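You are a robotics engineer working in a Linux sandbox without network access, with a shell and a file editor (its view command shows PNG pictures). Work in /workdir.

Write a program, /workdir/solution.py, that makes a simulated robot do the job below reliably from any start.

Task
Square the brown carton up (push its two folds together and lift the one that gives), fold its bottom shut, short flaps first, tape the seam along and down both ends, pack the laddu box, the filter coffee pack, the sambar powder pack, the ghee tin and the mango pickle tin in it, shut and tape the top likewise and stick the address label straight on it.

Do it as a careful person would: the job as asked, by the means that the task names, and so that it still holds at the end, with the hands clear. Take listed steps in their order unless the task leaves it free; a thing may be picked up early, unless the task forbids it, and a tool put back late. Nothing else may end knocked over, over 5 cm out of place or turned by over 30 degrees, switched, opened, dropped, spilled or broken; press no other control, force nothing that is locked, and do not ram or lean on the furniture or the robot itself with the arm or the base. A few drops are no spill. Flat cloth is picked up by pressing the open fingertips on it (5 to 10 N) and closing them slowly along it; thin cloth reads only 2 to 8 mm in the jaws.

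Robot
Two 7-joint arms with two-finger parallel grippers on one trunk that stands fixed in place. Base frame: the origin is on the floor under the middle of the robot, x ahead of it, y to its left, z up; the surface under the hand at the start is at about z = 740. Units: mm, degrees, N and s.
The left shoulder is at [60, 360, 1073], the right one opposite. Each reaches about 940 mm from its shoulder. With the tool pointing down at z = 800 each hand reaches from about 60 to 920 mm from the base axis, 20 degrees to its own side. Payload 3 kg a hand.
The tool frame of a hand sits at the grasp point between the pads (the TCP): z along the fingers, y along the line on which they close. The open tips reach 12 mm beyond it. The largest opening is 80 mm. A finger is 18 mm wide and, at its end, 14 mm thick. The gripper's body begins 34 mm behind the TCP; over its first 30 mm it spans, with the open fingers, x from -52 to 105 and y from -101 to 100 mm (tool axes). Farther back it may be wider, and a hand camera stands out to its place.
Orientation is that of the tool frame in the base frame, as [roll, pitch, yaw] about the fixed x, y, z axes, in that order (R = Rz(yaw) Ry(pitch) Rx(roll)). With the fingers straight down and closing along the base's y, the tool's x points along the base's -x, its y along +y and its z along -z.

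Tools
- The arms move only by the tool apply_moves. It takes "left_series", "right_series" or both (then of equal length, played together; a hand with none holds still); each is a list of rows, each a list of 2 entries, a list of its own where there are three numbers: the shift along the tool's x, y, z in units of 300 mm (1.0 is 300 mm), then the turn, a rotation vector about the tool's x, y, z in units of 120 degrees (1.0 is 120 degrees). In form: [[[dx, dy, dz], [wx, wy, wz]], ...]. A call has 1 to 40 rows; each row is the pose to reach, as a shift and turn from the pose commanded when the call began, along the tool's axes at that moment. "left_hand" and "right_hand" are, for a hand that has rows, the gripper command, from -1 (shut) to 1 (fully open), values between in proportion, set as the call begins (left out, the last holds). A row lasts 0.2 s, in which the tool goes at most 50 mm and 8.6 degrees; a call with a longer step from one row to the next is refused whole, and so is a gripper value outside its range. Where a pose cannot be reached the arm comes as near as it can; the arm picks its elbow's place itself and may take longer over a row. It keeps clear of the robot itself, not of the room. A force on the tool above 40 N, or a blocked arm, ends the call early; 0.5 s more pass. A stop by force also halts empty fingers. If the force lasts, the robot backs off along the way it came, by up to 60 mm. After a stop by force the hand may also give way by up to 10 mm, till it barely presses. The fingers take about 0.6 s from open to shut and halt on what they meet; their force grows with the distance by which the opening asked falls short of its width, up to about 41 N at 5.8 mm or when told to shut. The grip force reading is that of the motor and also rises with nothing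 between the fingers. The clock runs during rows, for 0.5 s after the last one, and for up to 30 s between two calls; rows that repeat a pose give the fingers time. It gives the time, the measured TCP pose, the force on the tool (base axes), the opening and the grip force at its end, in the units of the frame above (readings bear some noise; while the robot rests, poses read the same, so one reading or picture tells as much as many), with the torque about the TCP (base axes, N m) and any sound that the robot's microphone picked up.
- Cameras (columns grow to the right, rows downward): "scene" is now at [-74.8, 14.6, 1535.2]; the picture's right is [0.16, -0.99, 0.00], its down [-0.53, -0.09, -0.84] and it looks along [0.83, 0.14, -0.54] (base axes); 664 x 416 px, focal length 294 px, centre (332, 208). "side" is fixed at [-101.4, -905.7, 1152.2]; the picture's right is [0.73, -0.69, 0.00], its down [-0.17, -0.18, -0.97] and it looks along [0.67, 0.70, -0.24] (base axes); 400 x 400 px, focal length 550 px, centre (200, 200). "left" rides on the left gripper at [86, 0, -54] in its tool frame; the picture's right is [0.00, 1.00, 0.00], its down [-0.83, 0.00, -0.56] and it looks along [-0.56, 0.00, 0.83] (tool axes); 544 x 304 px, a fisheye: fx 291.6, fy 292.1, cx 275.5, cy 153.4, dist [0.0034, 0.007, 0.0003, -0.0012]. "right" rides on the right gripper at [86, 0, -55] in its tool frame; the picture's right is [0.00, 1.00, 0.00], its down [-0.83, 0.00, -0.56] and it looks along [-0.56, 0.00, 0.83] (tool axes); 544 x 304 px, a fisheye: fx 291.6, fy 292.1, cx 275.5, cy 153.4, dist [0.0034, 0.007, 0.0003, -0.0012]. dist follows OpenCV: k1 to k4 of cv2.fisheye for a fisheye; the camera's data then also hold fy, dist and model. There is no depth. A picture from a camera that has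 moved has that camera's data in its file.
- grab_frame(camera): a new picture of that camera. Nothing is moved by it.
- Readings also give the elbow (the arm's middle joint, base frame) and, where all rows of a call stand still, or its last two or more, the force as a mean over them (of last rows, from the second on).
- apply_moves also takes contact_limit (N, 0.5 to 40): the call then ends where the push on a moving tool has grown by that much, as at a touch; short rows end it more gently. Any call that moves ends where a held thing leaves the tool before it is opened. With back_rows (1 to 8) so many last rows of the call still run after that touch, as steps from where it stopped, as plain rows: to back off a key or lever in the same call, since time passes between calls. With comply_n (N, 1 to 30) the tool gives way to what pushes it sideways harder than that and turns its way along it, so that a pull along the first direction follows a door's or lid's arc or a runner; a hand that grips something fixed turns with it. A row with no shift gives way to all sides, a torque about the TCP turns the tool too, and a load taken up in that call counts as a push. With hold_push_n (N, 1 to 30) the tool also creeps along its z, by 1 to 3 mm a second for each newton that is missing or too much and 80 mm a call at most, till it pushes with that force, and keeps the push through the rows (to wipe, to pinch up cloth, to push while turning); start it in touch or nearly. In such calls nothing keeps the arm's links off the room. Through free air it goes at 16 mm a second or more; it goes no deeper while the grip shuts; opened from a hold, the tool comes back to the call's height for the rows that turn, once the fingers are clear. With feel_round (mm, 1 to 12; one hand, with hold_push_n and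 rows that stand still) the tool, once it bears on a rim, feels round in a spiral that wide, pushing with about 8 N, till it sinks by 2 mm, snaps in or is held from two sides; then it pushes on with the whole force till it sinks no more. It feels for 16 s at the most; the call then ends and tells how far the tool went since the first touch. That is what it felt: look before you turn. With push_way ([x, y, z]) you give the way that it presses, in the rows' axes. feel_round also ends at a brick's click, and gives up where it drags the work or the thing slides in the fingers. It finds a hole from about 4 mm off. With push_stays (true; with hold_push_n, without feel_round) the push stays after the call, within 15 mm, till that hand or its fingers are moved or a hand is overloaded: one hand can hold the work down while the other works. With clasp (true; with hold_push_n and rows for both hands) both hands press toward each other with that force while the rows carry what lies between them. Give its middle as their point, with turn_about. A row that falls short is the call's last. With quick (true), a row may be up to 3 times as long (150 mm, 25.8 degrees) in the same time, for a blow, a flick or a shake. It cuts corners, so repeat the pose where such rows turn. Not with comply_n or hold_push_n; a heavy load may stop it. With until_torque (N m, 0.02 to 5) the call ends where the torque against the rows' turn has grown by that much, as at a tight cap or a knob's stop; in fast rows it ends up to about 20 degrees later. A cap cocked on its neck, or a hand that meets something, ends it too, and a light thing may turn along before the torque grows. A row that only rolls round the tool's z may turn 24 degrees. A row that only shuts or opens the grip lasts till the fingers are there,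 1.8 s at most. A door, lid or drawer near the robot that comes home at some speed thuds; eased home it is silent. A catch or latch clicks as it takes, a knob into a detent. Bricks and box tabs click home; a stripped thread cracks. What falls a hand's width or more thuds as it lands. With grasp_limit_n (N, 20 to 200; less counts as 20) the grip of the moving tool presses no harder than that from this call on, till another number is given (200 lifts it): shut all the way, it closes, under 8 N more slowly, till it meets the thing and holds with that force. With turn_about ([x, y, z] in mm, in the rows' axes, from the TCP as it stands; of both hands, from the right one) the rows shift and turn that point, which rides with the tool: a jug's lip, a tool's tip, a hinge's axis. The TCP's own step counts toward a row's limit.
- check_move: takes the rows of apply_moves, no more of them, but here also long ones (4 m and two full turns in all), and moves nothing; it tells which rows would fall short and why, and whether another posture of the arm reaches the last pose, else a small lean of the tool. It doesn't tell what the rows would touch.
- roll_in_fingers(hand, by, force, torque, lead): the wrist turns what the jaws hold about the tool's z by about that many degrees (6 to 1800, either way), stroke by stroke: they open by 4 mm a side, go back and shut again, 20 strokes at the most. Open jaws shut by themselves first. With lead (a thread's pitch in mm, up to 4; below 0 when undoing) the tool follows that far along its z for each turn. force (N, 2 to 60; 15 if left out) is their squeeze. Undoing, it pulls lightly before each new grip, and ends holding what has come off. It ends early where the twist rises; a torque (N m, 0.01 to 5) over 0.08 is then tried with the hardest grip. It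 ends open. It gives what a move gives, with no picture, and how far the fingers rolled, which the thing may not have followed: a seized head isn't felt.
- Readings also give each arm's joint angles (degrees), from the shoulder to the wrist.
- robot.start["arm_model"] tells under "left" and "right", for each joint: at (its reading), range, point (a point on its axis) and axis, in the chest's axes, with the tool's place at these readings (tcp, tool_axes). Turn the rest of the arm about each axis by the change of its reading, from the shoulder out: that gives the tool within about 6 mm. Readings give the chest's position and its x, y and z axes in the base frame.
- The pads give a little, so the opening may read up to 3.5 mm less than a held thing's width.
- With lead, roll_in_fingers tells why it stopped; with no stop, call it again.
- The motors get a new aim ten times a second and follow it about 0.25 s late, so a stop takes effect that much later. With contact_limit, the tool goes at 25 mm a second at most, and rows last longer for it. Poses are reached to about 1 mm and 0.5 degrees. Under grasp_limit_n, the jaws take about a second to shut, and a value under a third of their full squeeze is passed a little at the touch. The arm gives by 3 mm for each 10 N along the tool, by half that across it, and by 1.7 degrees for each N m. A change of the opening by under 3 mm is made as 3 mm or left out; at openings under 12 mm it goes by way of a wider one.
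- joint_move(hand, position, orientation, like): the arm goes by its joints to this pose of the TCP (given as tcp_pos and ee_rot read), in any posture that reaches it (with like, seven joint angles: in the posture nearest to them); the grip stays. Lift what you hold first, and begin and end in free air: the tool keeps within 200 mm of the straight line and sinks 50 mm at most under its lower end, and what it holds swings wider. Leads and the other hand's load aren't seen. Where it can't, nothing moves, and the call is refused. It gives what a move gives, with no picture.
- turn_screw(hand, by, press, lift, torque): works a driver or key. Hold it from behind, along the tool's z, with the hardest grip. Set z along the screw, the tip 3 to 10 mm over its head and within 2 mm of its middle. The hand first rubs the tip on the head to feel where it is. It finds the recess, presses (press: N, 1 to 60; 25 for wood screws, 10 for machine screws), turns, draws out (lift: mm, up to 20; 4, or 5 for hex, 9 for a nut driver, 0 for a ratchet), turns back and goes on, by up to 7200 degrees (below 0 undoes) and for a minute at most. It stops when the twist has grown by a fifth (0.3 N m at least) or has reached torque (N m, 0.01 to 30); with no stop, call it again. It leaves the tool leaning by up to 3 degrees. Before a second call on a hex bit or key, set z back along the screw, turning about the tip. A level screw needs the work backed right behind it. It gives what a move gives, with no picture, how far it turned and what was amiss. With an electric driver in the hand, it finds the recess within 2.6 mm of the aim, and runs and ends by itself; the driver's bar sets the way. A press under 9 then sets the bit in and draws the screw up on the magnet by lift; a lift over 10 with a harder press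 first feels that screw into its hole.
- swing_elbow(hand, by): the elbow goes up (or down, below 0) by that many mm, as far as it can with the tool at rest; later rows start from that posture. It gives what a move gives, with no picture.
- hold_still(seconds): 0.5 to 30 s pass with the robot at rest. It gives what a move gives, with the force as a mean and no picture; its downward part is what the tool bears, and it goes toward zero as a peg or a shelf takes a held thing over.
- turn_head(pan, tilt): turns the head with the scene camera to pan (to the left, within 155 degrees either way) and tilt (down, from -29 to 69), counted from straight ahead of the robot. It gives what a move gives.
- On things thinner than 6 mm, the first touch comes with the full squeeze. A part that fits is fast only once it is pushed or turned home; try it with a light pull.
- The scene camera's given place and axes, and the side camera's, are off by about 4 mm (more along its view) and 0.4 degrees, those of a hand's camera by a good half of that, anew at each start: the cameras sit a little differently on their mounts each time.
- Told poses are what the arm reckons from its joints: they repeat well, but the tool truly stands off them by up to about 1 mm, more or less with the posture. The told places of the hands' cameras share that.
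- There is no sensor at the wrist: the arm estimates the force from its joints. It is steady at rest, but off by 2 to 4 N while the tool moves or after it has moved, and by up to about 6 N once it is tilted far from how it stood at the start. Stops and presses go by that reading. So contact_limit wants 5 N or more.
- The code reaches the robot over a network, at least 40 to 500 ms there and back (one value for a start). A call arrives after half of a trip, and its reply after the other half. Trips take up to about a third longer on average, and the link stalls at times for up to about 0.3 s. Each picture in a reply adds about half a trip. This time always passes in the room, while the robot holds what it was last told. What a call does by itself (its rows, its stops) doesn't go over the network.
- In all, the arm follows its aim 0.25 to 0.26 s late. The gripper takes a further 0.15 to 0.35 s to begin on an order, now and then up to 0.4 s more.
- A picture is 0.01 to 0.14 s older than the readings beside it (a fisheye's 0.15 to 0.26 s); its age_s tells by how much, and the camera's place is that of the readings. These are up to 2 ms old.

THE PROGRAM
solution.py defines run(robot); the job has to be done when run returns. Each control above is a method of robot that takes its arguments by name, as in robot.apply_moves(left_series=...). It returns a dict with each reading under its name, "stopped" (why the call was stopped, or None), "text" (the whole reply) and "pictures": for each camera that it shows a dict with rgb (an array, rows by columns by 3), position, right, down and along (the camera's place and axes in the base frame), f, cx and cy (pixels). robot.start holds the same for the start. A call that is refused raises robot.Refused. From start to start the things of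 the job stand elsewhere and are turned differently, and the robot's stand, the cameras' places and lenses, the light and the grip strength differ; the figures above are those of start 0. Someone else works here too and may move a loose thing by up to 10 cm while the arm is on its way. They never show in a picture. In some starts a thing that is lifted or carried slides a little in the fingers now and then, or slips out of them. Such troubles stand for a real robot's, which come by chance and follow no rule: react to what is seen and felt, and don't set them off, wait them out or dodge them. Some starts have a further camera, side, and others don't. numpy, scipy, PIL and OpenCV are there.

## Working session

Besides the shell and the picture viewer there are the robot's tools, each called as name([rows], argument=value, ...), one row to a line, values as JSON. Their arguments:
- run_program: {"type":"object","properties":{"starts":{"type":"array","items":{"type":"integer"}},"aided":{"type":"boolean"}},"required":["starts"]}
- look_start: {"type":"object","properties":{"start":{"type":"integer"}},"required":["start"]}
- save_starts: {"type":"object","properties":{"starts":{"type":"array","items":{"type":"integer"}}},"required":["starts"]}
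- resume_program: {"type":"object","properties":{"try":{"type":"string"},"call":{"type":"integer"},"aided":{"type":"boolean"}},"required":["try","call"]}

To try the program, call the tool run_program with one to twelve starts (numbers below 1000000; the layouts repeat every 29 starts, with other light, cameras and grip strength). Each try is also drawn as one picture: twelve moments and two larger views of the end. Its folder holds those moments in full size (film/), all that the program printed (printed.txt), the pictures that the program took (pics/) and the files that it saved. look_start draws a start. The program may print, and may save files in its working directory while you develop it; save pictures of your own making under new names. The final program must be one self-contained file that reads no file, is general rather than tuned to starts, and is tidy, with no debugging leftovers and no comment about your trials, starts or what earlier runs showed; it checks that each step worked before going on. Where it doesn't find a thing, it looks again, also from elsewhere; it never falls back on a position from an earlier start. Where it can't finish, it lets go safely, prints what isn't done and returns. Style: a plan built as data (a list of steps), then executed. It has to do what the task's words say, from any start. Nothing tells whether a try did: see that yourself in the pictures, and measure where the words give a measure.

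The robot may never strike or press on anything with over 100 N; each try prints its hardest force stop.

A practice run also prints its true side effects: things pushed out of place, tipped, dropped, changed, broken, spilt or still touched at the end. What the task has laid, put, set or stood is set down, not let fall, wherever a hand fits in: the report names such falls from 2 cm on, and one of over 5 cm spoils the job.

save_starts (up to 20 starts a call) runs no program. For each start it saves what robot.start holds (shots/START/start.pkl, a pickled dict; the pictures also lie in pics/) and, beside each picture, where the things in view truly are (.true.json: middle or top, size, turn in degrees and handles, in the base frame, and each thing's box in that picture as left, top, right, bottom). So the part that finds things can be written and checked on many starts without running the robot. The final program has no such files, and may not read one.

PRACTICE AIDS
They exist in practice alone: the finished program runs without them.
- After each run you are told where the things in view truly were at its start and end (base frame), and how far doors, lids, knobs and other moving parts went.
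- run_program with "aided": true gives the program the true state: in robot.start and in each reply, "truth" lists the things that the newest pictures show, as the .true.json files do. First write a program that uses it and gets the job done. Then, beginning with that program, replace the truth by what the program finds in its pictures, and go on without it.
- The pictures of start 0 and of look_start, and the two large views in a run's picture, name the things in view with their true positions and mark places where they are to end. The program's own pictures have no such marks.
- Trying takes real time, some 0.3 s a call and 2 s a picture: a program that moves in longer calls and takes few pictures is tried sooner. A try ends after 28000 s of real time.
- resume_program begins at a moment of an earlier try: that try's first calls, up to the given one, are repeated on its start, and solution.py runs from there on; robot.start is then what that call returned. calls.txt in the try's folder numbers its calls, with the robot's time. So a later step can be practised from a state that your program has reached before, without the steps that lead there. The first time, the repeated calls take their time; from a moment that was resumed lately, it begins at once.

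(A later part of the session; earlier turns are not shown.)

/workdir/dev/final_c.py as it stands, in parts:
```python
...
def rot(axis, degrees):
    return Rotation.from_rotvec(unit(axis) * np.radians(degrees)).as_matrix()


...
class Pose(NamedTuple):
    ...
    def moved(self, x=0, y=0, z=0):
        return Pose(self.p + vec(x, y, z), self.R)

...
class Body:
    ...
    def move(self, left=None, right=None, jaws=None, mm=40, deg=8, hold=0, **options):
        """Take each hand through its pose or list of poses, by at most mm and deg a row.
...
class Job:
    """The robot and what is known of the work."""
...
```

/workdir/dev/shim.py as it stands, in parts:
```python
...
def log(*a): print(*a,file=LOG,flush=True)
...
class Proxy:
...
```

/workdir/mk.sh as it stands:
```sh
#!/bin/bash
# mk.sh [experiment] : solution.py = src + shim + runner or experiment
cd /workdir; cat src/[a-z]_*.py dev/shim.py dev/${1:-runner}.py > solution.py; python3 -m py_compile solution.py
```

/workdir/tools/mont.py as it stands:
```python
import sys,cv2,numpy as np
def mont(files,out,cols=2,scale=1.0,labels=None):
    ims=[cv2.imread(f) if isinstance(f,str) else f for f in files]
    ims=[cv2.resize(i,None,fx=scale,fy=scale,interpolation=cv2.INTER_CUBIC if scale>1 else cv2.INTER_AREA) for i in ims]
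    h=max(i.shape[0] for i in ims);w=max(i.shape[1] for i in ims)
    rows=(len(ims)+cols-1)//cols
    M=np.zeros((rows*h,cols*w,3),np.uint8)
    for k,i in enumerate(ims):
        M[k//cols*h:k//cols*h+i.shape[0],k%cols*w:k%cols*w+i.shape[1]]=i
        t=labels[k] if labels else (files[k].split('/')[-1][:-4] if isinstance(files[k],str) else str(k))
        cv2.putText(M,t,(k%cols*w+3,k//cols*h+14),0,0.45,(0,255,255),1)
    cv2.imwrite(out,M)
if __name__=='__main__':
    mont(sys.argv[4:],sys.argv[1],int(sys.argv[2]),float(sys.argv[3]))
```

View /workdir/v/a.png

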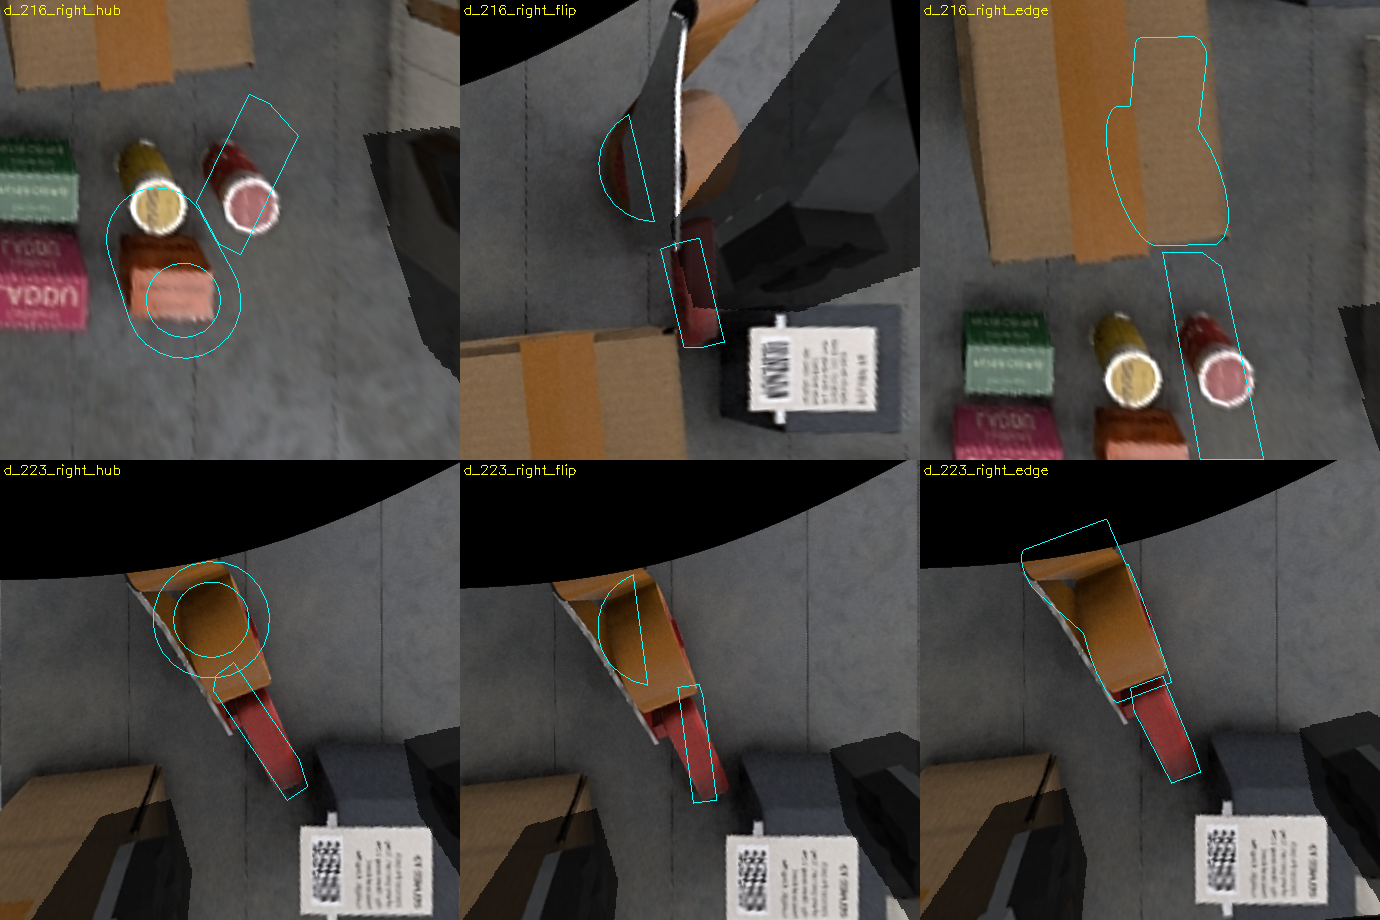

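View /workdir/v/b.png

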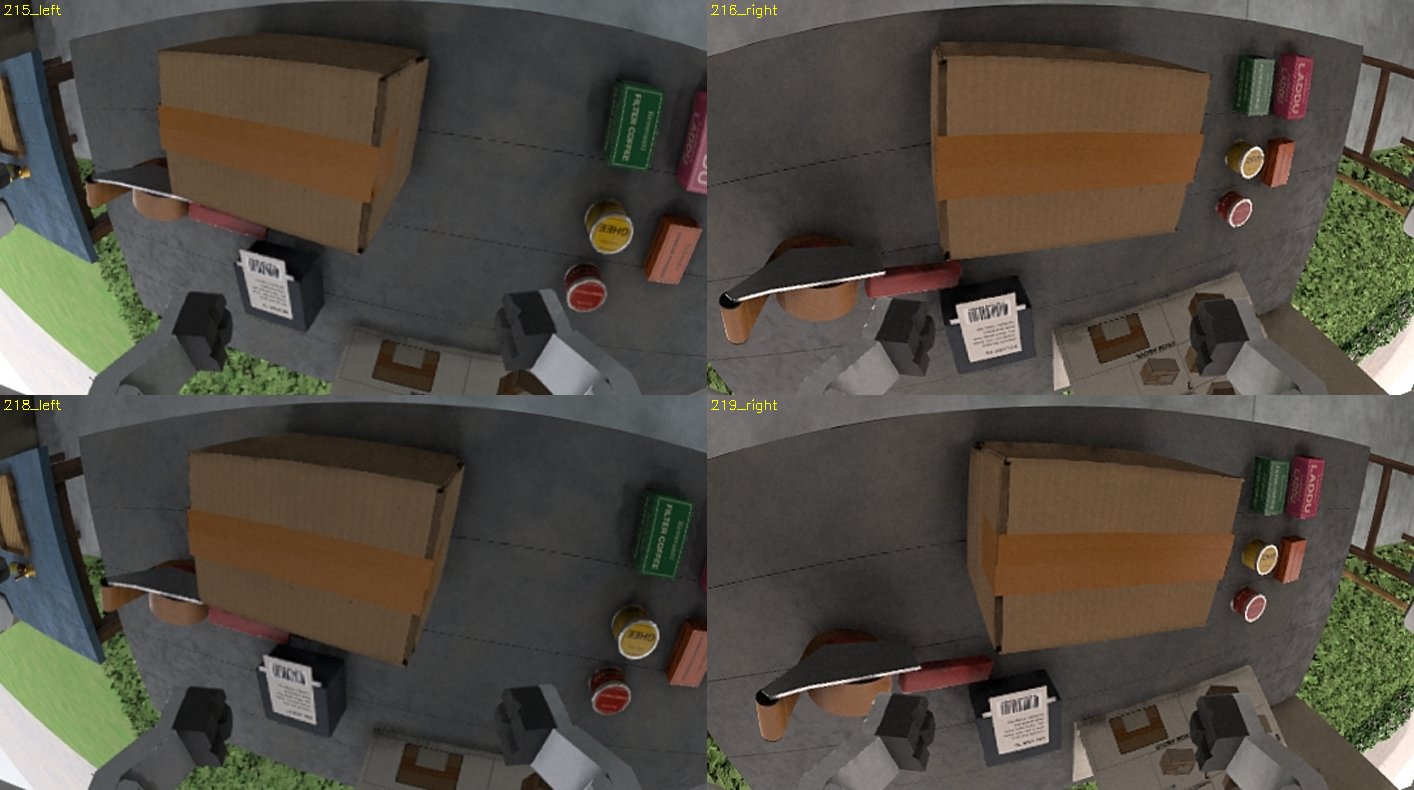

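```bash
cd /workdir; for d in runs/148_start* runs/145_start*; do echo -n "$d: "; sed -n 18,31p $d/calls.txt | awk '{printf "%s:%.1f ", $1, $2-p; p=$2}'; echo; done; grep -n "class Lost" -A8 src/a_geometry.py; grep -n "sight(" src/*.py; cat dev/exp2041.py; cat dev/cfg.json; cat dev/shim.py | head -120
```

```text
runs/148_start2067: 18:29.3 19:0.2 20:0.3 21:4.3 22:2.9 23:4.1 24:5.0 25:2.3 26:5.2 27:3.8 28:2.7 29:1.7 30:1.5 31:3.3 
runs/148_start2068: 18:29.7 19:0.2 20:0.1 21:4.3 22:2.8 23:4.0 24:4.8 25:2.3 26:4.9 27:3.6 28:2.6 29:1.7 30:2.1 31:4.0 
runs/148_start2069: 18:26.9 19:0.2 20:0.1 21:4.2 22:2.9 23:4.0 24:4.8 25:2.2 26:5.0 27:3.6 28:2.6 29:1.6 30:1.5 31:3.3 
runs/148_start2070: 18:31.4 19:0.5 20:0.4 21:4.5 22:3.0 23:4.2 24:5.1 25:2.6 26:5.3 27:3.8 28:2.9 29:1.8 30:1.7 31:3.6 
runs/148_start2074: 18:27.7 19:0.2 20:0.2 21:4.0 22:2.9 23:4.0 24:5.0 25:2.3 26:5.2 27:3.6 28:2.7 29:1.6 30:1.5 31:3.2 
runs/148_start2075: 18:30.1 19:0.2 20:0.3 21:4.1 22:2.9 23:4.1 24:4.9 25:2.3 26:5.1 27:3.6 28:2.7 29:1.7 30:1.5 31:3.4 
runs/148_start2076: 18:30.6 19:0.3 20:0.4 21:4.5 22:3.0 23:4.2 24:5.0 25:2.5 26:5.2 27:3.8 28:2.8 29:1.8 30:1.6 31:3.4 
runs/148_start2077: 18:28.3 19:0.2 20:0.2 21:4.2 22:2.8 23:4.1 24:4.8 25:2.3 26:5.3 27:3.7 28:2.6 29:1.6 30:1.5 31:3.2 
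runs/148_start2078: 18:29.4 19:0.1 20:0.2 21:4.1 22:2.9 23:4.0 24:4.9 25:2.2 26:5.1 27:3.6 28:2.7 29:1.6 30:1.5 31:3.2 
runs/148_start2079: 18:29.6 19:0.2 20:0.3 21:4.3 22:2.9 23:4.1 24:5.0 25:2.3 26:5.1 27:3.7 28:1.8 29:1.9 30:1.4 31:3.7 
runs/145_start2042: 18:24.9 19:3.2 20:0.1 21:2.5 22:2.3 23:2.5 24:1.9 25:2.8 26:1.2 27:1.0 28:0.1 29:1.3 30:5.4 31:0.8 
runs/145_start2043: 18:36.9 19:1.9 20:1.9 21:3.2 22:0.4 23:3.0 24:4.3 25:2.9 26:2.1 27:3.2 28:5.0 29:3.8 30:1.3 31:0.4 
runs/145_start2044: 18:32.7 19:0.3 20:0.5 21:4.3 22:3.0 23:4.2 24:5.2 25:2.4 26:5.2 27:3.8 28:2.8 29:1.8 30:1.7 31:3.6 
runs/145_start2045: 18:26.3 19:0.1 20:0.2 21:4.0 22:2.8 23:4.0 24:4.8 25:2.2 26:5.0 27:3.6 28:2.6 29:1.6 30:1.4 31:3.4 
runs/145_start2059: 18:27.3 19:2.5 20:0.1 21:2.6 22:3.8 23:2.7 24:1.9 25:2.9 26:1.1 27:1.0 28:0.2 29:1.4 30:0.9 31:5.3 
runs/145_start2060: 18:32.8 19:0.4 20:0.6 21:4.6 22:3.0 23:4.4 24:5.1 25:2.4 26:5.1 27:3.9 28:2.9 29:1.9 30:1.7 31:3.6 
runs/145_start2061: 18:26.7 19:0.1 20:0.1 21:3.9 22:2.7 23:4.0 24:4.8 25:2.1 26:5.3 27:3.6 28:2.5 29:1.6 30:1.3 31:3.3 
runs/145_start2062: 18:32.9 19:4.2 20:0.3 21:0.4 22:5.4 23:2.0 24:2.3 25:1.5 26:3.5 27:0.3 28:0.3 29:4.5 30:3.0 31:4.2 
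runs/145_start2063: 18:30.7 19:3.4 20:0.4 21:3.1 22:3.1 23:2.9 24:2.2 25:3.1 26:1.4 27:1.5 28:0.4 29:2.8 30:0.4 31:2.6 
runs/145_start2064: 18:29.3 19:3.4 20:0.3 21:2.9 22:3.4 23:2.8 24:2.1 25:3.2 26:1.5 27:1.4 28:0.3 29:3.3 30:0.3 31:2.6 
runs/145_start2065: 18:31.2 19:0.4 20:0.5 21:4.5 22:3.0 23:4.3 24:5.0 25:2.5 26:5.2 27:3.9 28:2.8 29:1.9 30:1.6 31:3.5 
runs/145_start2066: 18:26.8 19:0.1 20:0.3 21:4.1 22:2.9 23:4.1 24:4.9 25:2.3 26:5.4 27:3.7 28:2.6 29:1.7 30:1.5 31:3.3 
24:class Lost(Trouble):
25-    """A thing is not where it was last seen."""
26-
27-    def __init__(self, name, shape):
28-        super().__init__(f"the {name} is not to be seen at its place")
29-        self.sought = {name: [shape]}
30-
31-
32-def vec(*values):
src/e_looking.py:57:def sight(job, name, shape, views):
src/e_looking.py:83:    return sight(job, "carton", shape, views)
src/h_tape.py:38:    return sight(job, "tape gun", shape, views).frame
src/i_goods.py:70:    return sight(job, good.name, good.shape, lambda frame: {hand: hover(frame)}).frame
src/j_label.py:28:    label = sight(job, "address label", LABEL,
def run(robot):
    global handle_in_view, sight_carton, take_gun, upending
    job=Job(Proxy(robot)); JOB[0]=job; body=job.body
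    home=spot(734,-530,0); body.grey.update(right=np.float32([67.5,66.4,64.8]))
    rim=body.aim['right']@rolling(-140,-TAIL,85).inverse(); rim=spot(*rim.p[:2],rim.yaw)
    log('carton',ii(rim.p),rim.yaw)
    job.places.update({'carton':rim,'address label':spot(929,-324,14),'tape gun':home}); job.shapes.update({'tape gun':TAPE_GUN})
    job.holding['right']=Held('tape gun',body.width('right'),home@GUN_GRIP)
    keep=dict(handle_in_view=handle_in_view,sight_carton=sight_carton,take_gun=take_gun,upending=upending)
    class F: frame=rim
    def restore(*a):
        globals().update(keep); v=handle_in_view(body); log('   handle',v); return 1 if CFG.get('bypass') else v
    sight_carton=lambda *a:F; take_gun=lambda j:None; upending=lambda j:[body.aim['right']]; handle_in_view=restore
    try: lay_tape(job,UPTURNED_SHUT,UPTURNED_RIM); log('laid'); job.taped.add(UPTURNED_RIM); return_gun(job,UPTURNED_RIM+45)
    except Trouble as t: log('!!',t); snap(); let_go(job)
    if CFG.get('more'): log('RESULT',carry_out(job,PLAN[5]._replace(tries=3)))
    snap()
{}
# ---- development shim
import pickle,json,time,os,traceback,sys
np.set_printoptions(precision=1,suppress=True,linewidth=200)
LOG=open('log.txt','w'); TR={}; CNT=[0]
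def log(*a): print(*a,file=LOG,flush=True)
def ii(a): return '['+','.join(str(int(round(x))) for x in a)+']'
def angs():
    c=TR.get('brown carton')
    s=f"C{ii(c['centre'])}{c['yaw']+90:.0f}"+(f"t{c['tilt']}" if c['tilt'] not in(0,90) else '')+' ' if c else ''
    return s+' '.join(''.join(w[0] for w in n.split()[2:])+f"={t['now']:.0f}" for n,t in sorted(FRESH.items()) if 'now' in t and abs(t['now'])>2 and abs(t['now']-90)>1.5 and 'back wall' not in n and 'right wall' not in n)
FRESH={}; LAST={}; CFG=json.load(open("/workdir/dev/cfg.json"))
def moves():
    s=''
    for n,t in FRESH.items():
        if 'carton' in n: continue
        p=np.array(t['centre']); o=LAST.get(n)
        if o is None or np.linalg.norm(p-o[0])>3 or t['tilt']!=o[1]:
            if o is not None: s+=f" {n.split()[0][:3]}{ii(p)}{t['yaw']:.0f}"+(f"t{t['tilt']}" if t['tilt'] else '')
            LAST[n]=(p,t['tilt'])
    return s
class Proxy:
    def __init__(s,r): s._r=r; s.start=r.start; s.Refused=r.Refused
    def __getattr__(s,name):
        def call(**kw):
            try: r=getattr(s._r,name)(**kw)
            except s.Refused as e: log('REFUSED',name,e); raise
            CNT[0]+=1
            if 'truth' in r and name=='grab_frame' : FRESH.clear(); FRESH.update({t['name']:t for t in r['truth']}); TR.update(FRESH)
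            elif 'truth' in r: FRESH.clear(); FRESH.update({t['name']:t for t in r['truth']}); TR.update(FRESH)
            if name=='joint_move': h=kw['hand']; log(f"#{CNT[0]} J{h[0]}",ii(r[h+'_joint angles']),r['stopped'] or '')
            if name=='grab_frame' and 'truth' in r: json.dump(r['truth'],open(f'truth_{CNT[0]:03d}.json','w'))
            if name=='grab_frame':
                p=r['pictures'][kw['camera']]; nm=f"p{CNT[0]:03d}_{kw['camera']}"; cv2.imwrite(nm+'.png',p['rgb'][:,:,::-1])
                d={k:np.asarray(v).tolist() for k,v in p.items() if k!='rgb'}; b=JOB[0].body; d['grey']=np.asarray(b.grey.get(kw['camera'],[])).tolist(); d['w']=b.reply.get(kw['camera']+'_grip_width',80); json.dump(d,open(nm+'.json','w'))
            return r
        return call
Body.force=lambda s,hand: vec(*s.reply[hand+"_force"])
_play=Body.play
def play(s,rows,options):
    t=time.time(); n=CNT[0]
    try: return _play(s,rows,options)
    finally:
        if CNT[0]>n:
            r=s.reply; line=f"#{CNT[0]}"
            for h in HANDS:
                F=s.force(h)
                if h not in rows[0]:
                    if np.linalg.norm(F)>8: line+=f" ({h[0]}F{ii(F)})"
                    continue
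                P=s.pose(h); e,ea=P.gap(rows[-1][h])
                line+=f" {h[0].upper()}{ii(P.p)}"+(f" e{ii(P.p-rows[-1][h].p)}/{ea:.0f}" if e>3 or ea>1.5 else '')+(f" F{ii(F)}" if np.linalg.norm(F)>4 else '')+(f" w{s.width(h):.1f}"+(f" g{r[h+'_gripper_force']:.0f}" if options.get(h+'_hand')==-1 else '') if h+'_hand' in options or h in JOB[0].holding else '')+(f" q{ii(r[h+'_joint angles'])}" if ea>4 or e>12 or CFG.get("q") else '')
            extra=[l for l in r['text'].split('\n') if not l.startswith(('clock','left_','right_','chest','head ','head:','pictures','truth','left joints','right joints','stops so','stopped in'))]
            log(line,'|',angs()+moves(),(r['stopped'] or '')[:90],*[e[:160].replace('rip, ','r') for e in extra])
Body.play=play
_fit=fit
def fit(pictures,shape,guess,*a,**k):
    s=_fit(pictures,shape,guess,*a,**k); FITS.append(s); return s
FITS=[]; JOB=[None]
def note(*a): log('  ',*a)
def print(*a,**k):
    import builtins
    builtins.print(*a,**k)
    if 'file' not in k: builtins.print('!!',*a,file=LOG,flush=True)
def snap(cams=('scene','side')):
    for c in cams:
        try: JOB[0].body.robot.grab_frame(camera=c)
        except Exception as e: pass
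def dump(o):
    if isinstance(o,Shape): return ('Shape',([k for k,v in globals().items() if v is o]+[None])[0])
    if isinstance(o,Pose): return ('Pose',o.p,o.R)
    if isinstance(o,Held): return ('Held',)+tuple(dump(x) for x in o)
    if isinstance(o,dict): return {k:dump(v) for k,v in o.items()}
    return o
def undump(o):
    if isinstance(o,tuple) and o and isinstance(o[0],str) and o[0]=='Shape': return globals().get(o[1])
    if isinstance(o,tuple) and o and isinstance(o[0],str) and o[0] in('Pose','Held'): return globals()[o[0]](*[undump(x) for x in o[1:]])
    if isinstance(o,dict): return {k:undump(v) for k,v in o.items()}
    return o
def mark(job,name):
    log(f'=== {name} @{CNT[0]} t={job.body.reply["clock"]:.0f} real={time.time()-T0:.0f}')
    st=dict(n=CNT[0],TR=TR,job=dump({k:v for k,v in vars(job).items() if k!='body'}),body=dump({k:v for k,v in vars(job.body).items() if k not in('robot','reply')}))
    pickle.dump(st,open(f'state_{CNT[0]:03d}.pkl','wb')); open('marks.txt','a').write(f'{CNT[0]} {name}\n')
T0=time.time()
def begin(robot):
    job=Job(Proxy(robot)); JOB[0]=job; cfg=json.load(open('/workdir/dev/cfg.json')); first=None
    if robot.start['clock']>0:
        st=pickle.load(open(cfg['state'],'rb')); CNT[0]=st['n']; TR.update(st['TR']); vars(job).update(undump(st['job'])); vars(job.body).update(undump(st['body'])); first=cfg['first']; job.shapes.setdefault('carton',UPRIGHT_SPREAD if 'pack' in first else FLAT)
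    return job,cfg,first
_recognise=recognise
def carton_truth(shape):
    c=FRESH.get('brown carton')
    if c is None: return None
    F=spot(*c['centre'][:2],wrap(c['yaw']+90,180))
    if shape is FLAT: return F@spot(0,-75,0,0)
    if shape is TUBE: return F
    return F@spot(77 if shape in(UPTURNED_OPEN,UPTURNED_SHUT) else -77,0,0,0)
def recognise(pictures,shape,guess=None):
    FITS.clear(); f=_recognise(pictures,shape,guess)
    name=[k for k,v in globals().items() if v is shape] or [g.name for g in GOODS if g.colour==shape.parts()[0][0]] or ['address label']; name=name[0]
    if guess is None: return f
    if f is None: note('see',name,'NONE',[(ii(x.frame.p[:2]),round(float(x.match),2),round(x.seen,2)) for x in FITS[-2:]]); return f
    t=FRESH.get({'LABEL':'address label'}.get(name,name)); F=spot(*t['centre'][:2],t['yaw']+90*('label' in t['name'])) if t else (carton_truth(shape) if name.isupper() and name not in('TAPE_GUN','LABEL') else None)
    d=np.linalg.norm(f.frame.p-guess.p)
    note('see',name,ii(f.frame.p[:2]),f'{f.frame.yaw:.1f}',ii(f.joints) if f.joints else '',f'm{f.match:.2f} s{f.seen:.2f}',f"err{F.local(f.frame.p)[:2]} {wrap(f.frame.yaw-F.yaw,180):.1f}" if F else '',f'MOVED {d:.0f}' if d>25 else '')
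    return f
```

```bash
cd /workdir; cat > dev/exp2079.py <<'E'
def run(robot):
    job=Job(Proxy(robot)); JOB[0]=job; body=job.body
    log(robot.start['text'][:1500])
    for t in robot.start['truth']: log(t['name'],t.get('centre'),t.get('size'),t.get('yaw'),t.get('now'))
    for c in ('scene','side','left','right'):
        try: robot.grab_frame(camera=c)
        except Exception as e: log(e)
    p=body.aim['left']; d=rot(Z,-10)@Y
    for k in range(1,7):
        try: body.move(left=p.moved(*(d*5*k)),mm=3,hold=1)
        except Trouble as t: log('!!',t); break
    for c in ('scene','side','left','right'):
        try: robot.grab_frame(camera=c)
        except Exception as e: log(e)
E
echo '{"q":1}' > dev/cfg.json; ./mk.sh exp2079
```

```text
(no output)
```

resume_program(try="148_start2079", call=27, aided=true)

```text
start 2079: the program ran to its end; ended at 68 s after 14 calls; force stops 0; side effects: parcel back is still touched; picture: runs/149_start2079/film.png
truly, at the start (base frame, mm): brown carton middle [715.0, -65.0, 742.0], turned -90.0 degrees; laddu box middle [630.0, 240.0, 757.0], turned 2.0 degrees; brown carton inside top [670.0, -65.0, 818.0], turned -90.0 degrees; filter coffee pack middle [630.0, 130.0, 758.0], turned 2.0 degrees; sambar powder pack middle [775.0, 240.0, 755.0], turned 2.0 degrees; ghee tin middle [755.0, 135.0, 760.0], turned -90.0 degrees; mango pickle tin middle [850.0, 135.0, 760.0], turned -90.0 degrees; address label middle [920.0, -310.0, 815.0], turned -90.0 degrees; brown carton back bottom flap middle [626.0, -215.0, 751.0], turned to 0.0 degrees (shut 90.0, open 0.0); brown carton back wall middle [715.0, -215.0, 751.0], turned to 178.0 degrees (shut 90.0, open 0.0); brown carton front bottom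 flap middle [626.0, -65.0, 742.0], turned to 0.0 degrees (shut 90.0, open 0.0); brown carton left bottom flap middle [630.0, -30.0, 748.0], turned to 0.0 degrees (shut 90.0, open 0.0); brown carton left wall middle [715.0, -30.0, 748.0], turned to 2.0 degrees (shut 90.0, open 0.0); brown carton back top flap middle [804.0, -215.0, 751.0], turned to 0.0 degrees (shut 90.0, open 0.0); red tape gun middle [744.0, -496.0, 769.0], turned 10.0 degrees; brown carton front top flap middle [804.0, -65.0, 742.0], turned to 0.0 degrees (shut 90.0, open 0.0)
truly, at the end (base frame, mm): brown carton middle [645.0, -212.0, 742.0], turned -100.0 degrees; laddu box middle [630.0, 240.0, 757.0], turned 2.0 degrees; brown carton inside top [601.0, -204.0, 818.0], turned -100.0 degrees; filter coffee pack middle [630.0, 130.0, 758.0], turned 2.0 degrees; sambar powder pack middle [775.0, 240.0, 755.0], turned 2.0 degrees; ghee tin middle [755.0, 135.0, 760.0], turned -90.0 degrees; mango pickle tin middle [850.0, 135.0, 760.0], turned -90.0 degrees; address label middle [920.0, -310.0, 815.0], turned -90.0 degrees; brown carton left wall middle [668.0, -86.0, 816.0], turned to 102.7 degrees (shut 90.0, open 0.0); brown carton right wall middle [628.0, -306.0, 817.0], turned to 102.7 degrees (shut 90.0, open 0.0); brown carton left bottom flap middle [584.0, -71.0, 816.0], turned to 0.4 degrees (shut 90.0, open 0.0); brown carton left top flap middle [751.0, -101.0, 816.0], turned to 0.0 degrees (shut 90.0, open 0.0); brown carton back wall middle [651.0, -180.0, 892.0], turned to 77.3 degrees (shut 90.0, open 0.0); brown carton right bottom flap middle [545.0, -291.0, 817.0], turned to -0.1 degrees (shut 90.0, open 0.0); brown carton right top flap middle [712.0, -321.0, 817.0], turned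 to -0.0 degrees (shut 90.0, open 0.0); brown carton back bottom flap middle [564.0, -164.0, 891.0], turned to 0.5 degrees (shut 90.0, open 0.0)
truly, parts that move: brown carton back bottom flap turns from 90 (shut) to 0 (open) degrees: 0 at the start, 0 to 0.5 on the way, 0.5 at the end; brown carton back wall turns from 90 (shut) to 0 (open) degrees: 178 at the start, 45 to 178 on the way, 77.3 at the end; brown carton front bottom flap turns from 90 (shut) to 0 (open) degrees: 0 at the start, 0 to 0 on the way, 0 at the end; brown carton left bottom flap turns from 90 (shut) to 0 (open) degrees: 0 at the start, 0 to 0.4 on the way, 0.4 at the end; brown carton left wall turns from 90 (shut) to 0 (open) degrees: 2 at the start, 2 to 135 on the way, 102.7 at the end; brown carton back top flap turns from 90 (shut) to 0 (open) degrees: 0 at the start, 0 to 0 on the way, 0 at the end; brown carton front top flap turns from 90 (shut) to 0 (open) degrees: 0 at the start, 0 to 0 on the way, 0 at the end; brown carton left top flap turns from 90 (shut) to 0 (open) degrees: 0 at the start, 0 to 0 on the way, 0 at the end
```

```bash
cd /workdir; cat runs/149_start2079/log.txt | cut -c1-260; ls runs/149_start2079/pics runs/149_start2079/film | head -60; tail -3 runs/149_start2079/calls.txt
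```

```text
clock: 57.5
left_tcp_pos: [667.0, -83.5, 811.6]
left_ee_rot: [-179.9, 49.8, 80.0]
left_force: [0.4, 1.3, -1.6]
left_moment: [-0.18, -0.34, 0.33]
left_grip_width: 50.1
left_gripper_force: 0.4
left_joint angles: [-6.1, 66.7, 47.0, 85.9, 14.2, 31.9, -97.0]
left_elbow: [376.9, 332.9, 1146.0]
right_tcp_pos: [629.5, -296.3, 904.2]
right_ee_rot: [-180.0, 0.3, -100.1]
right_force: [-0.7, 0.3, 4.3]
right_moment: [0.05, 0.02, -0.03]
right_grip_width: 50.1
right_gripper_force: 0.0
right_joint angles: [-0.2, 17.5, 6.7, 122.2, -2.7, 40.4, -71.7]
right_elbow: [233.2, -350.9, 1349.8]
left joints allow a turn about the tool's z of: [140.0, -240.0]
right joints allow a turn about the tool's z of: [200.0, -170.0]
chest position: [-0.1, -0.0, 1073.0]
chest axes: [[1.0, 0.0, 0.0001], [0.0, 1.0, 0.0], [-0.0001, 0.0, 1.0]]
head pan, tilt: [-1.5, 42.4]
brown carton [647.0, -202.0, 776.0] [220.0, 101.0, 4.0] -100.0 None
laddu box [630.0, 240.0, 757.0] [110.0, 55.0, 35.0] 2.0 None
brown carton inside None [208.0, 138.0] -100.0 None
filter coffee pack [630.0, 130.0, 758.0] [90.0, 50.0, 36.0] 2.0 None
sambar powder pack [775.0, 240.0, 755.0] [85.0, 50.0, 30.0] 2.0 None
ghee tin [755.0, 135.0, 760.0] [54.0, 54.0, 40.0] -90.0 None
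mango pickle tin [850.0, 135.0, 760.0] [54.0, 54.0, 40.0] -90.0 None
address label [920.0, -310.0, 815.0] [76.0, 114.0, 0.0] -90.0 None
brown carton left wall [668.0, -88.0, 887.0] None None 115.4
brown carton left bottom flap [584.0, -74.0, 887.0] None None 0.4
brown carton left top flap [751.0, -103.0, 887.0] None None 0.0
brown carton back wall [651.0, -184.0, 928.0] None None 64.6
brown carton back bottom flap [563.0, -169.0, 928.0] None None 0.5
brown carton back top flap [738.0, -200.0, 928.0] None None 0.0
brown carton front bottom flap [560.0, -186.0, 776.0] None None 0.0
brown carton front top flap [735.0, -217.0, 776.0] None None 0.0
#1 L[669,-78,812] q[-7,67,47,86,14,32,-97] | C[644,-215,754]-10t6 lw=110 
#2 L[669,-74,811] q[-8,66,47,87,14,32,-98] | C[645,-213,747]-10t3 lw=106 
#3 L[670,-69,812] q[-8,66,47,87,14,32,-98] | C[645,-213,742]-10 lw=103 
#4 L[671,-65,811] q[-8,66,47,87,14,32,-98] | C[645,-213,742]-10 lw=103 
#5 L[672,-59,811] q[-9,66,47,88,14,33,-99] | C[645,-212,742]-10 lw=103 
#6 L[672,-55,811] q[-10,66,48,88,14,33,-99] | C[645,-212,742]-10 lw=103 
runs/149_start2079/film:
00_0s.png
01_5s.png
02_10s.png
03_16s.png
04_22s.png
05_30s.png
06_46s.png
07_54s.png
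08_58s.png
09_63s.png
10_67s.png
11_68s.png

runs/149_start2079/pics:
037_scene.json
037_scene.png
038_side.json
038_side.png
039_left.json
039_left.png
040_right.json
040_right.png
048_scene.json
048_scene.png
049_side.json
049_side.png
050_left.json
050_left.png
051_right.json
051_right.png
39 67.2 s grab_frame
40 67.5 s grab_frame
41 67.9 s grab_frame
```

```bash
cd /workdir; cat > dev/exp2079.py <<'E'
def run(robot):
    job=Job(Proxy(robot)); JOB[0]=job; body=job.body
    p=body.aim['left']; d=rot(Z,-10)@Y
    try: body.move(left=p.moved(*(d*30)),mm=3)
    except Trouble as t: log('!!',t); log(body.reply['text'][:700])
    for c in ('scene','side','left','right'):
        try: robot.grab_frame(camera=c)
        except Exception as e: log(e)
E
echo '{"q":1}' > dev/cfg.json; ./mk.sh exp2079; python3 tools/mont.py v/a.png 2 1.2 runs/149_start2079/pics/{037_scene,038_side,039_left,040_right}.png
```

```text
(no output)
```

resume_program(try="148_start2079", call=27, aided=true)

```text
start 2079: the program ran to its end; ended at 61 s after 5 calls; force stops 0; side effects: parcel back is still touched; picture: runs/150_start2079/film.png
truly, at the start (base frame, mm): brown carton middle [715.0, -65.0, 742.0], turned -90.0 degrees; laddu box middle [630.0, 240.0, 757.0], turned 2.0 degrees; brown carton inside top [670.0, -65.0, 818.0], turned -90.0 degrees; filter coffee pack middle [630.0, 130.0, 758.0], turned 2.0 degrees; sambar powder pack middle [775.0, 240.0, 755.0], turned 2.0 degrees; ghee tin middle [755.0, 135.0, 760.0], turned -90.0 degrees; mango pickle tin middle [850.0, 135.0, 760.0], turned -90.0 degrees; address label middle [920.0, -310.0, 815.0], turned -90.0 degrees; brown carton back bottom flap middle [626.0, -215.0, 751.0], turned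 to 0.0 degrees (shut 90.0, open 0.0); brown carton back wall middle [715.0, -215.0, 751.0], turned to 178.0 degrees (shut 90.0, open 0.0); brown carton front bottom flap middle [626.0, -65.0, 742.0], turned to 0.0 degrees (shut 90.0, open 0.0); brown carton left bottom flap middle [630.0, -30.0, 748.0], turned to 0.0 degrees (shut 90.0, open 0.0); brown carton left wall middle [715.0, -30.0, 748.0], turned to 2.0 degrees (shut 90.0, open 0.0); brown carton back top flap middle [804.0, -215.0, 751.0], turned to 0.0 degrees (shut 90.0, open 0.0); red tape gun middle [744.0, -496.0, 769.0], turned 10.0 degrees; brown carton front top flap middle [804.0, -65.0, 742.0], turned to 0.0 degrees (shut 90.0, open 0.0)
truly, at the end (base frame, mm): brown carton middle [646.0, -210.0, 742.0], turned -100.0 degrees; laddu box middle [630.0, 240.0, 757.0], turned 2.0 degrees; brown carton inside top [602.0, -202.0, 818.0], turned -100.0 degrees; filter coffee pack middle [630.0, 130.0, 758.0], turned 2.0 degrees; sambar powder pack middle [775.0, 240.0, 755.0], turned 2.0 degrees; ghee tin middle [755.0, 135.0, 760.0], turned -90.0 degrees; mango pickle tin middle [850.0, 135.0, 760.0], turned -90.0 degrees; address label middle [920.0, -310.0, 815.0], turned -90.0 degrees; brown carton left wall middle [668.0, -85.0, 817.0], turned to 101.6 degrees (shut 90.0, open 0.0); brown carton right wall middle [629.0, -305.0, 818.0], turned to 101.6 degrees (shut 90.0, open 0.0); brown carton left bottom flap middle [585.0, -70.0, 817.0], turned to 0.4 degrees (shut 90.0, open 0.0); brown carton left top flap middle [752.0, -99.0, 817.0], turned to 0.0 degrees (shut 90.0, open 0.0); brown carton back wall middle [651.0, -180.0, 892.0], turned to 78.4 degrees (shut 90.0, open 0.0); brown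 carton right bottom flap middle [545.0, -290.0, 817.0], turned to -0.1 degrees (shut 90.0, open 0.0); brown carton right top flap middle [713.0, -320.0, 817.0], turned to -0.0 degrees (shut 90.0, open 0.0); brown carton back bottom flap middle [564.0, -164.0, 892.0], turned to 0.5 degrees (shut 90.0, open 0.0)
truly, parts that move: brown carton back bottom flap turns from 90 (shut) to 0 (open) degrees: 0 at the start, 0 to 0.5 on the way, 0.5 at the end; brown carton back wall turns from 90 (shut) to 0 (open) degrees: 178 at the start, 64.6 to 178 on the way, 78.4 at the end; brown carton front bottom flap turns from 90 (shut) to 0 (open) degrees: 0 at the start, 0 to 0 on the way, 0 at the end; brown carton left bottom flap turns from 90 (shut) to 0 (open) degrees: 0 at the start, 0 to 0.4 on the way, 0.4 at the end; brown carton left wall turns from 90 (shut) to 0 (open) degrees: 2 at the start, 2 to 115.4 on the way, 101.6 at the end; brown carton back top flap turns from 90 (shut) to 0 (open) degrees: 0 at the start, 0 to 0 on the way, 0 at the end; brown carton front top flap turns from 90 (shut) to 0 (open) degrees: 0 at the start, 0 to 0 on the way, 0 at the end; brown carton right wall turns from 90 (shut) to 0 (open) degrees: 115.4 at the start, 101.6 to 115.4 on the way, 101.6 at the end
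```

View /workdir/v/a.png

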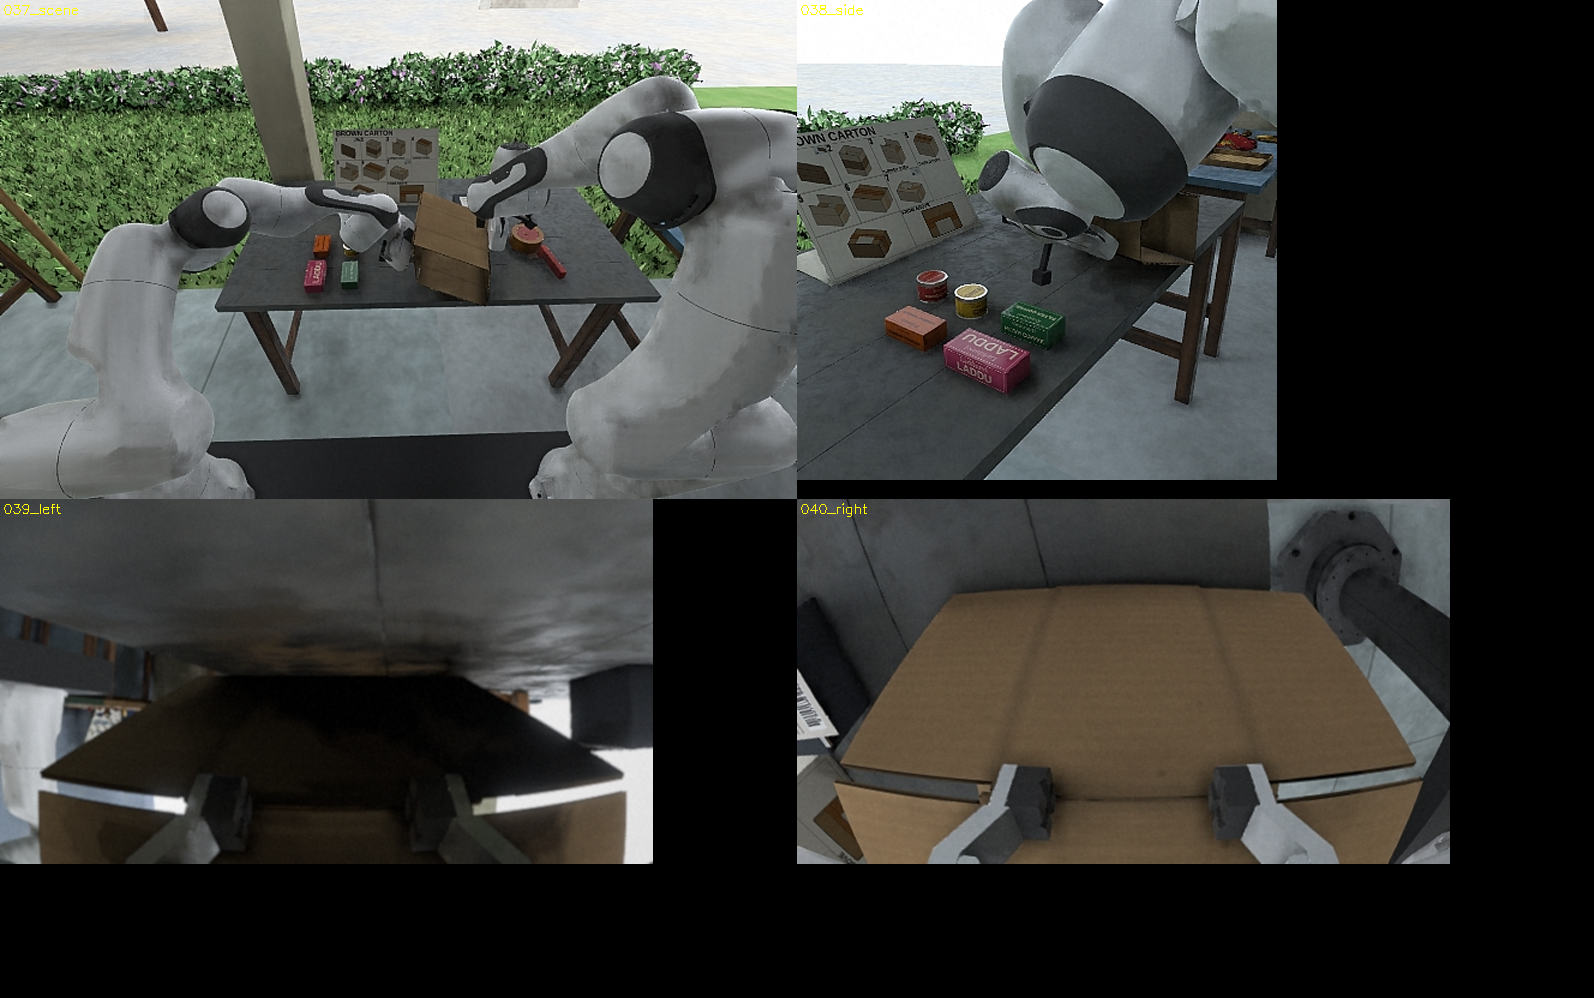

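```bash
cd /workdir; cat runs/150_start2079/log.txt | cut -c1-260
```

```text
#1 L[672,-54,811] q[-10,66,47,88,14,33,-99] | C[646,-210,742]-10 lw=102 
```

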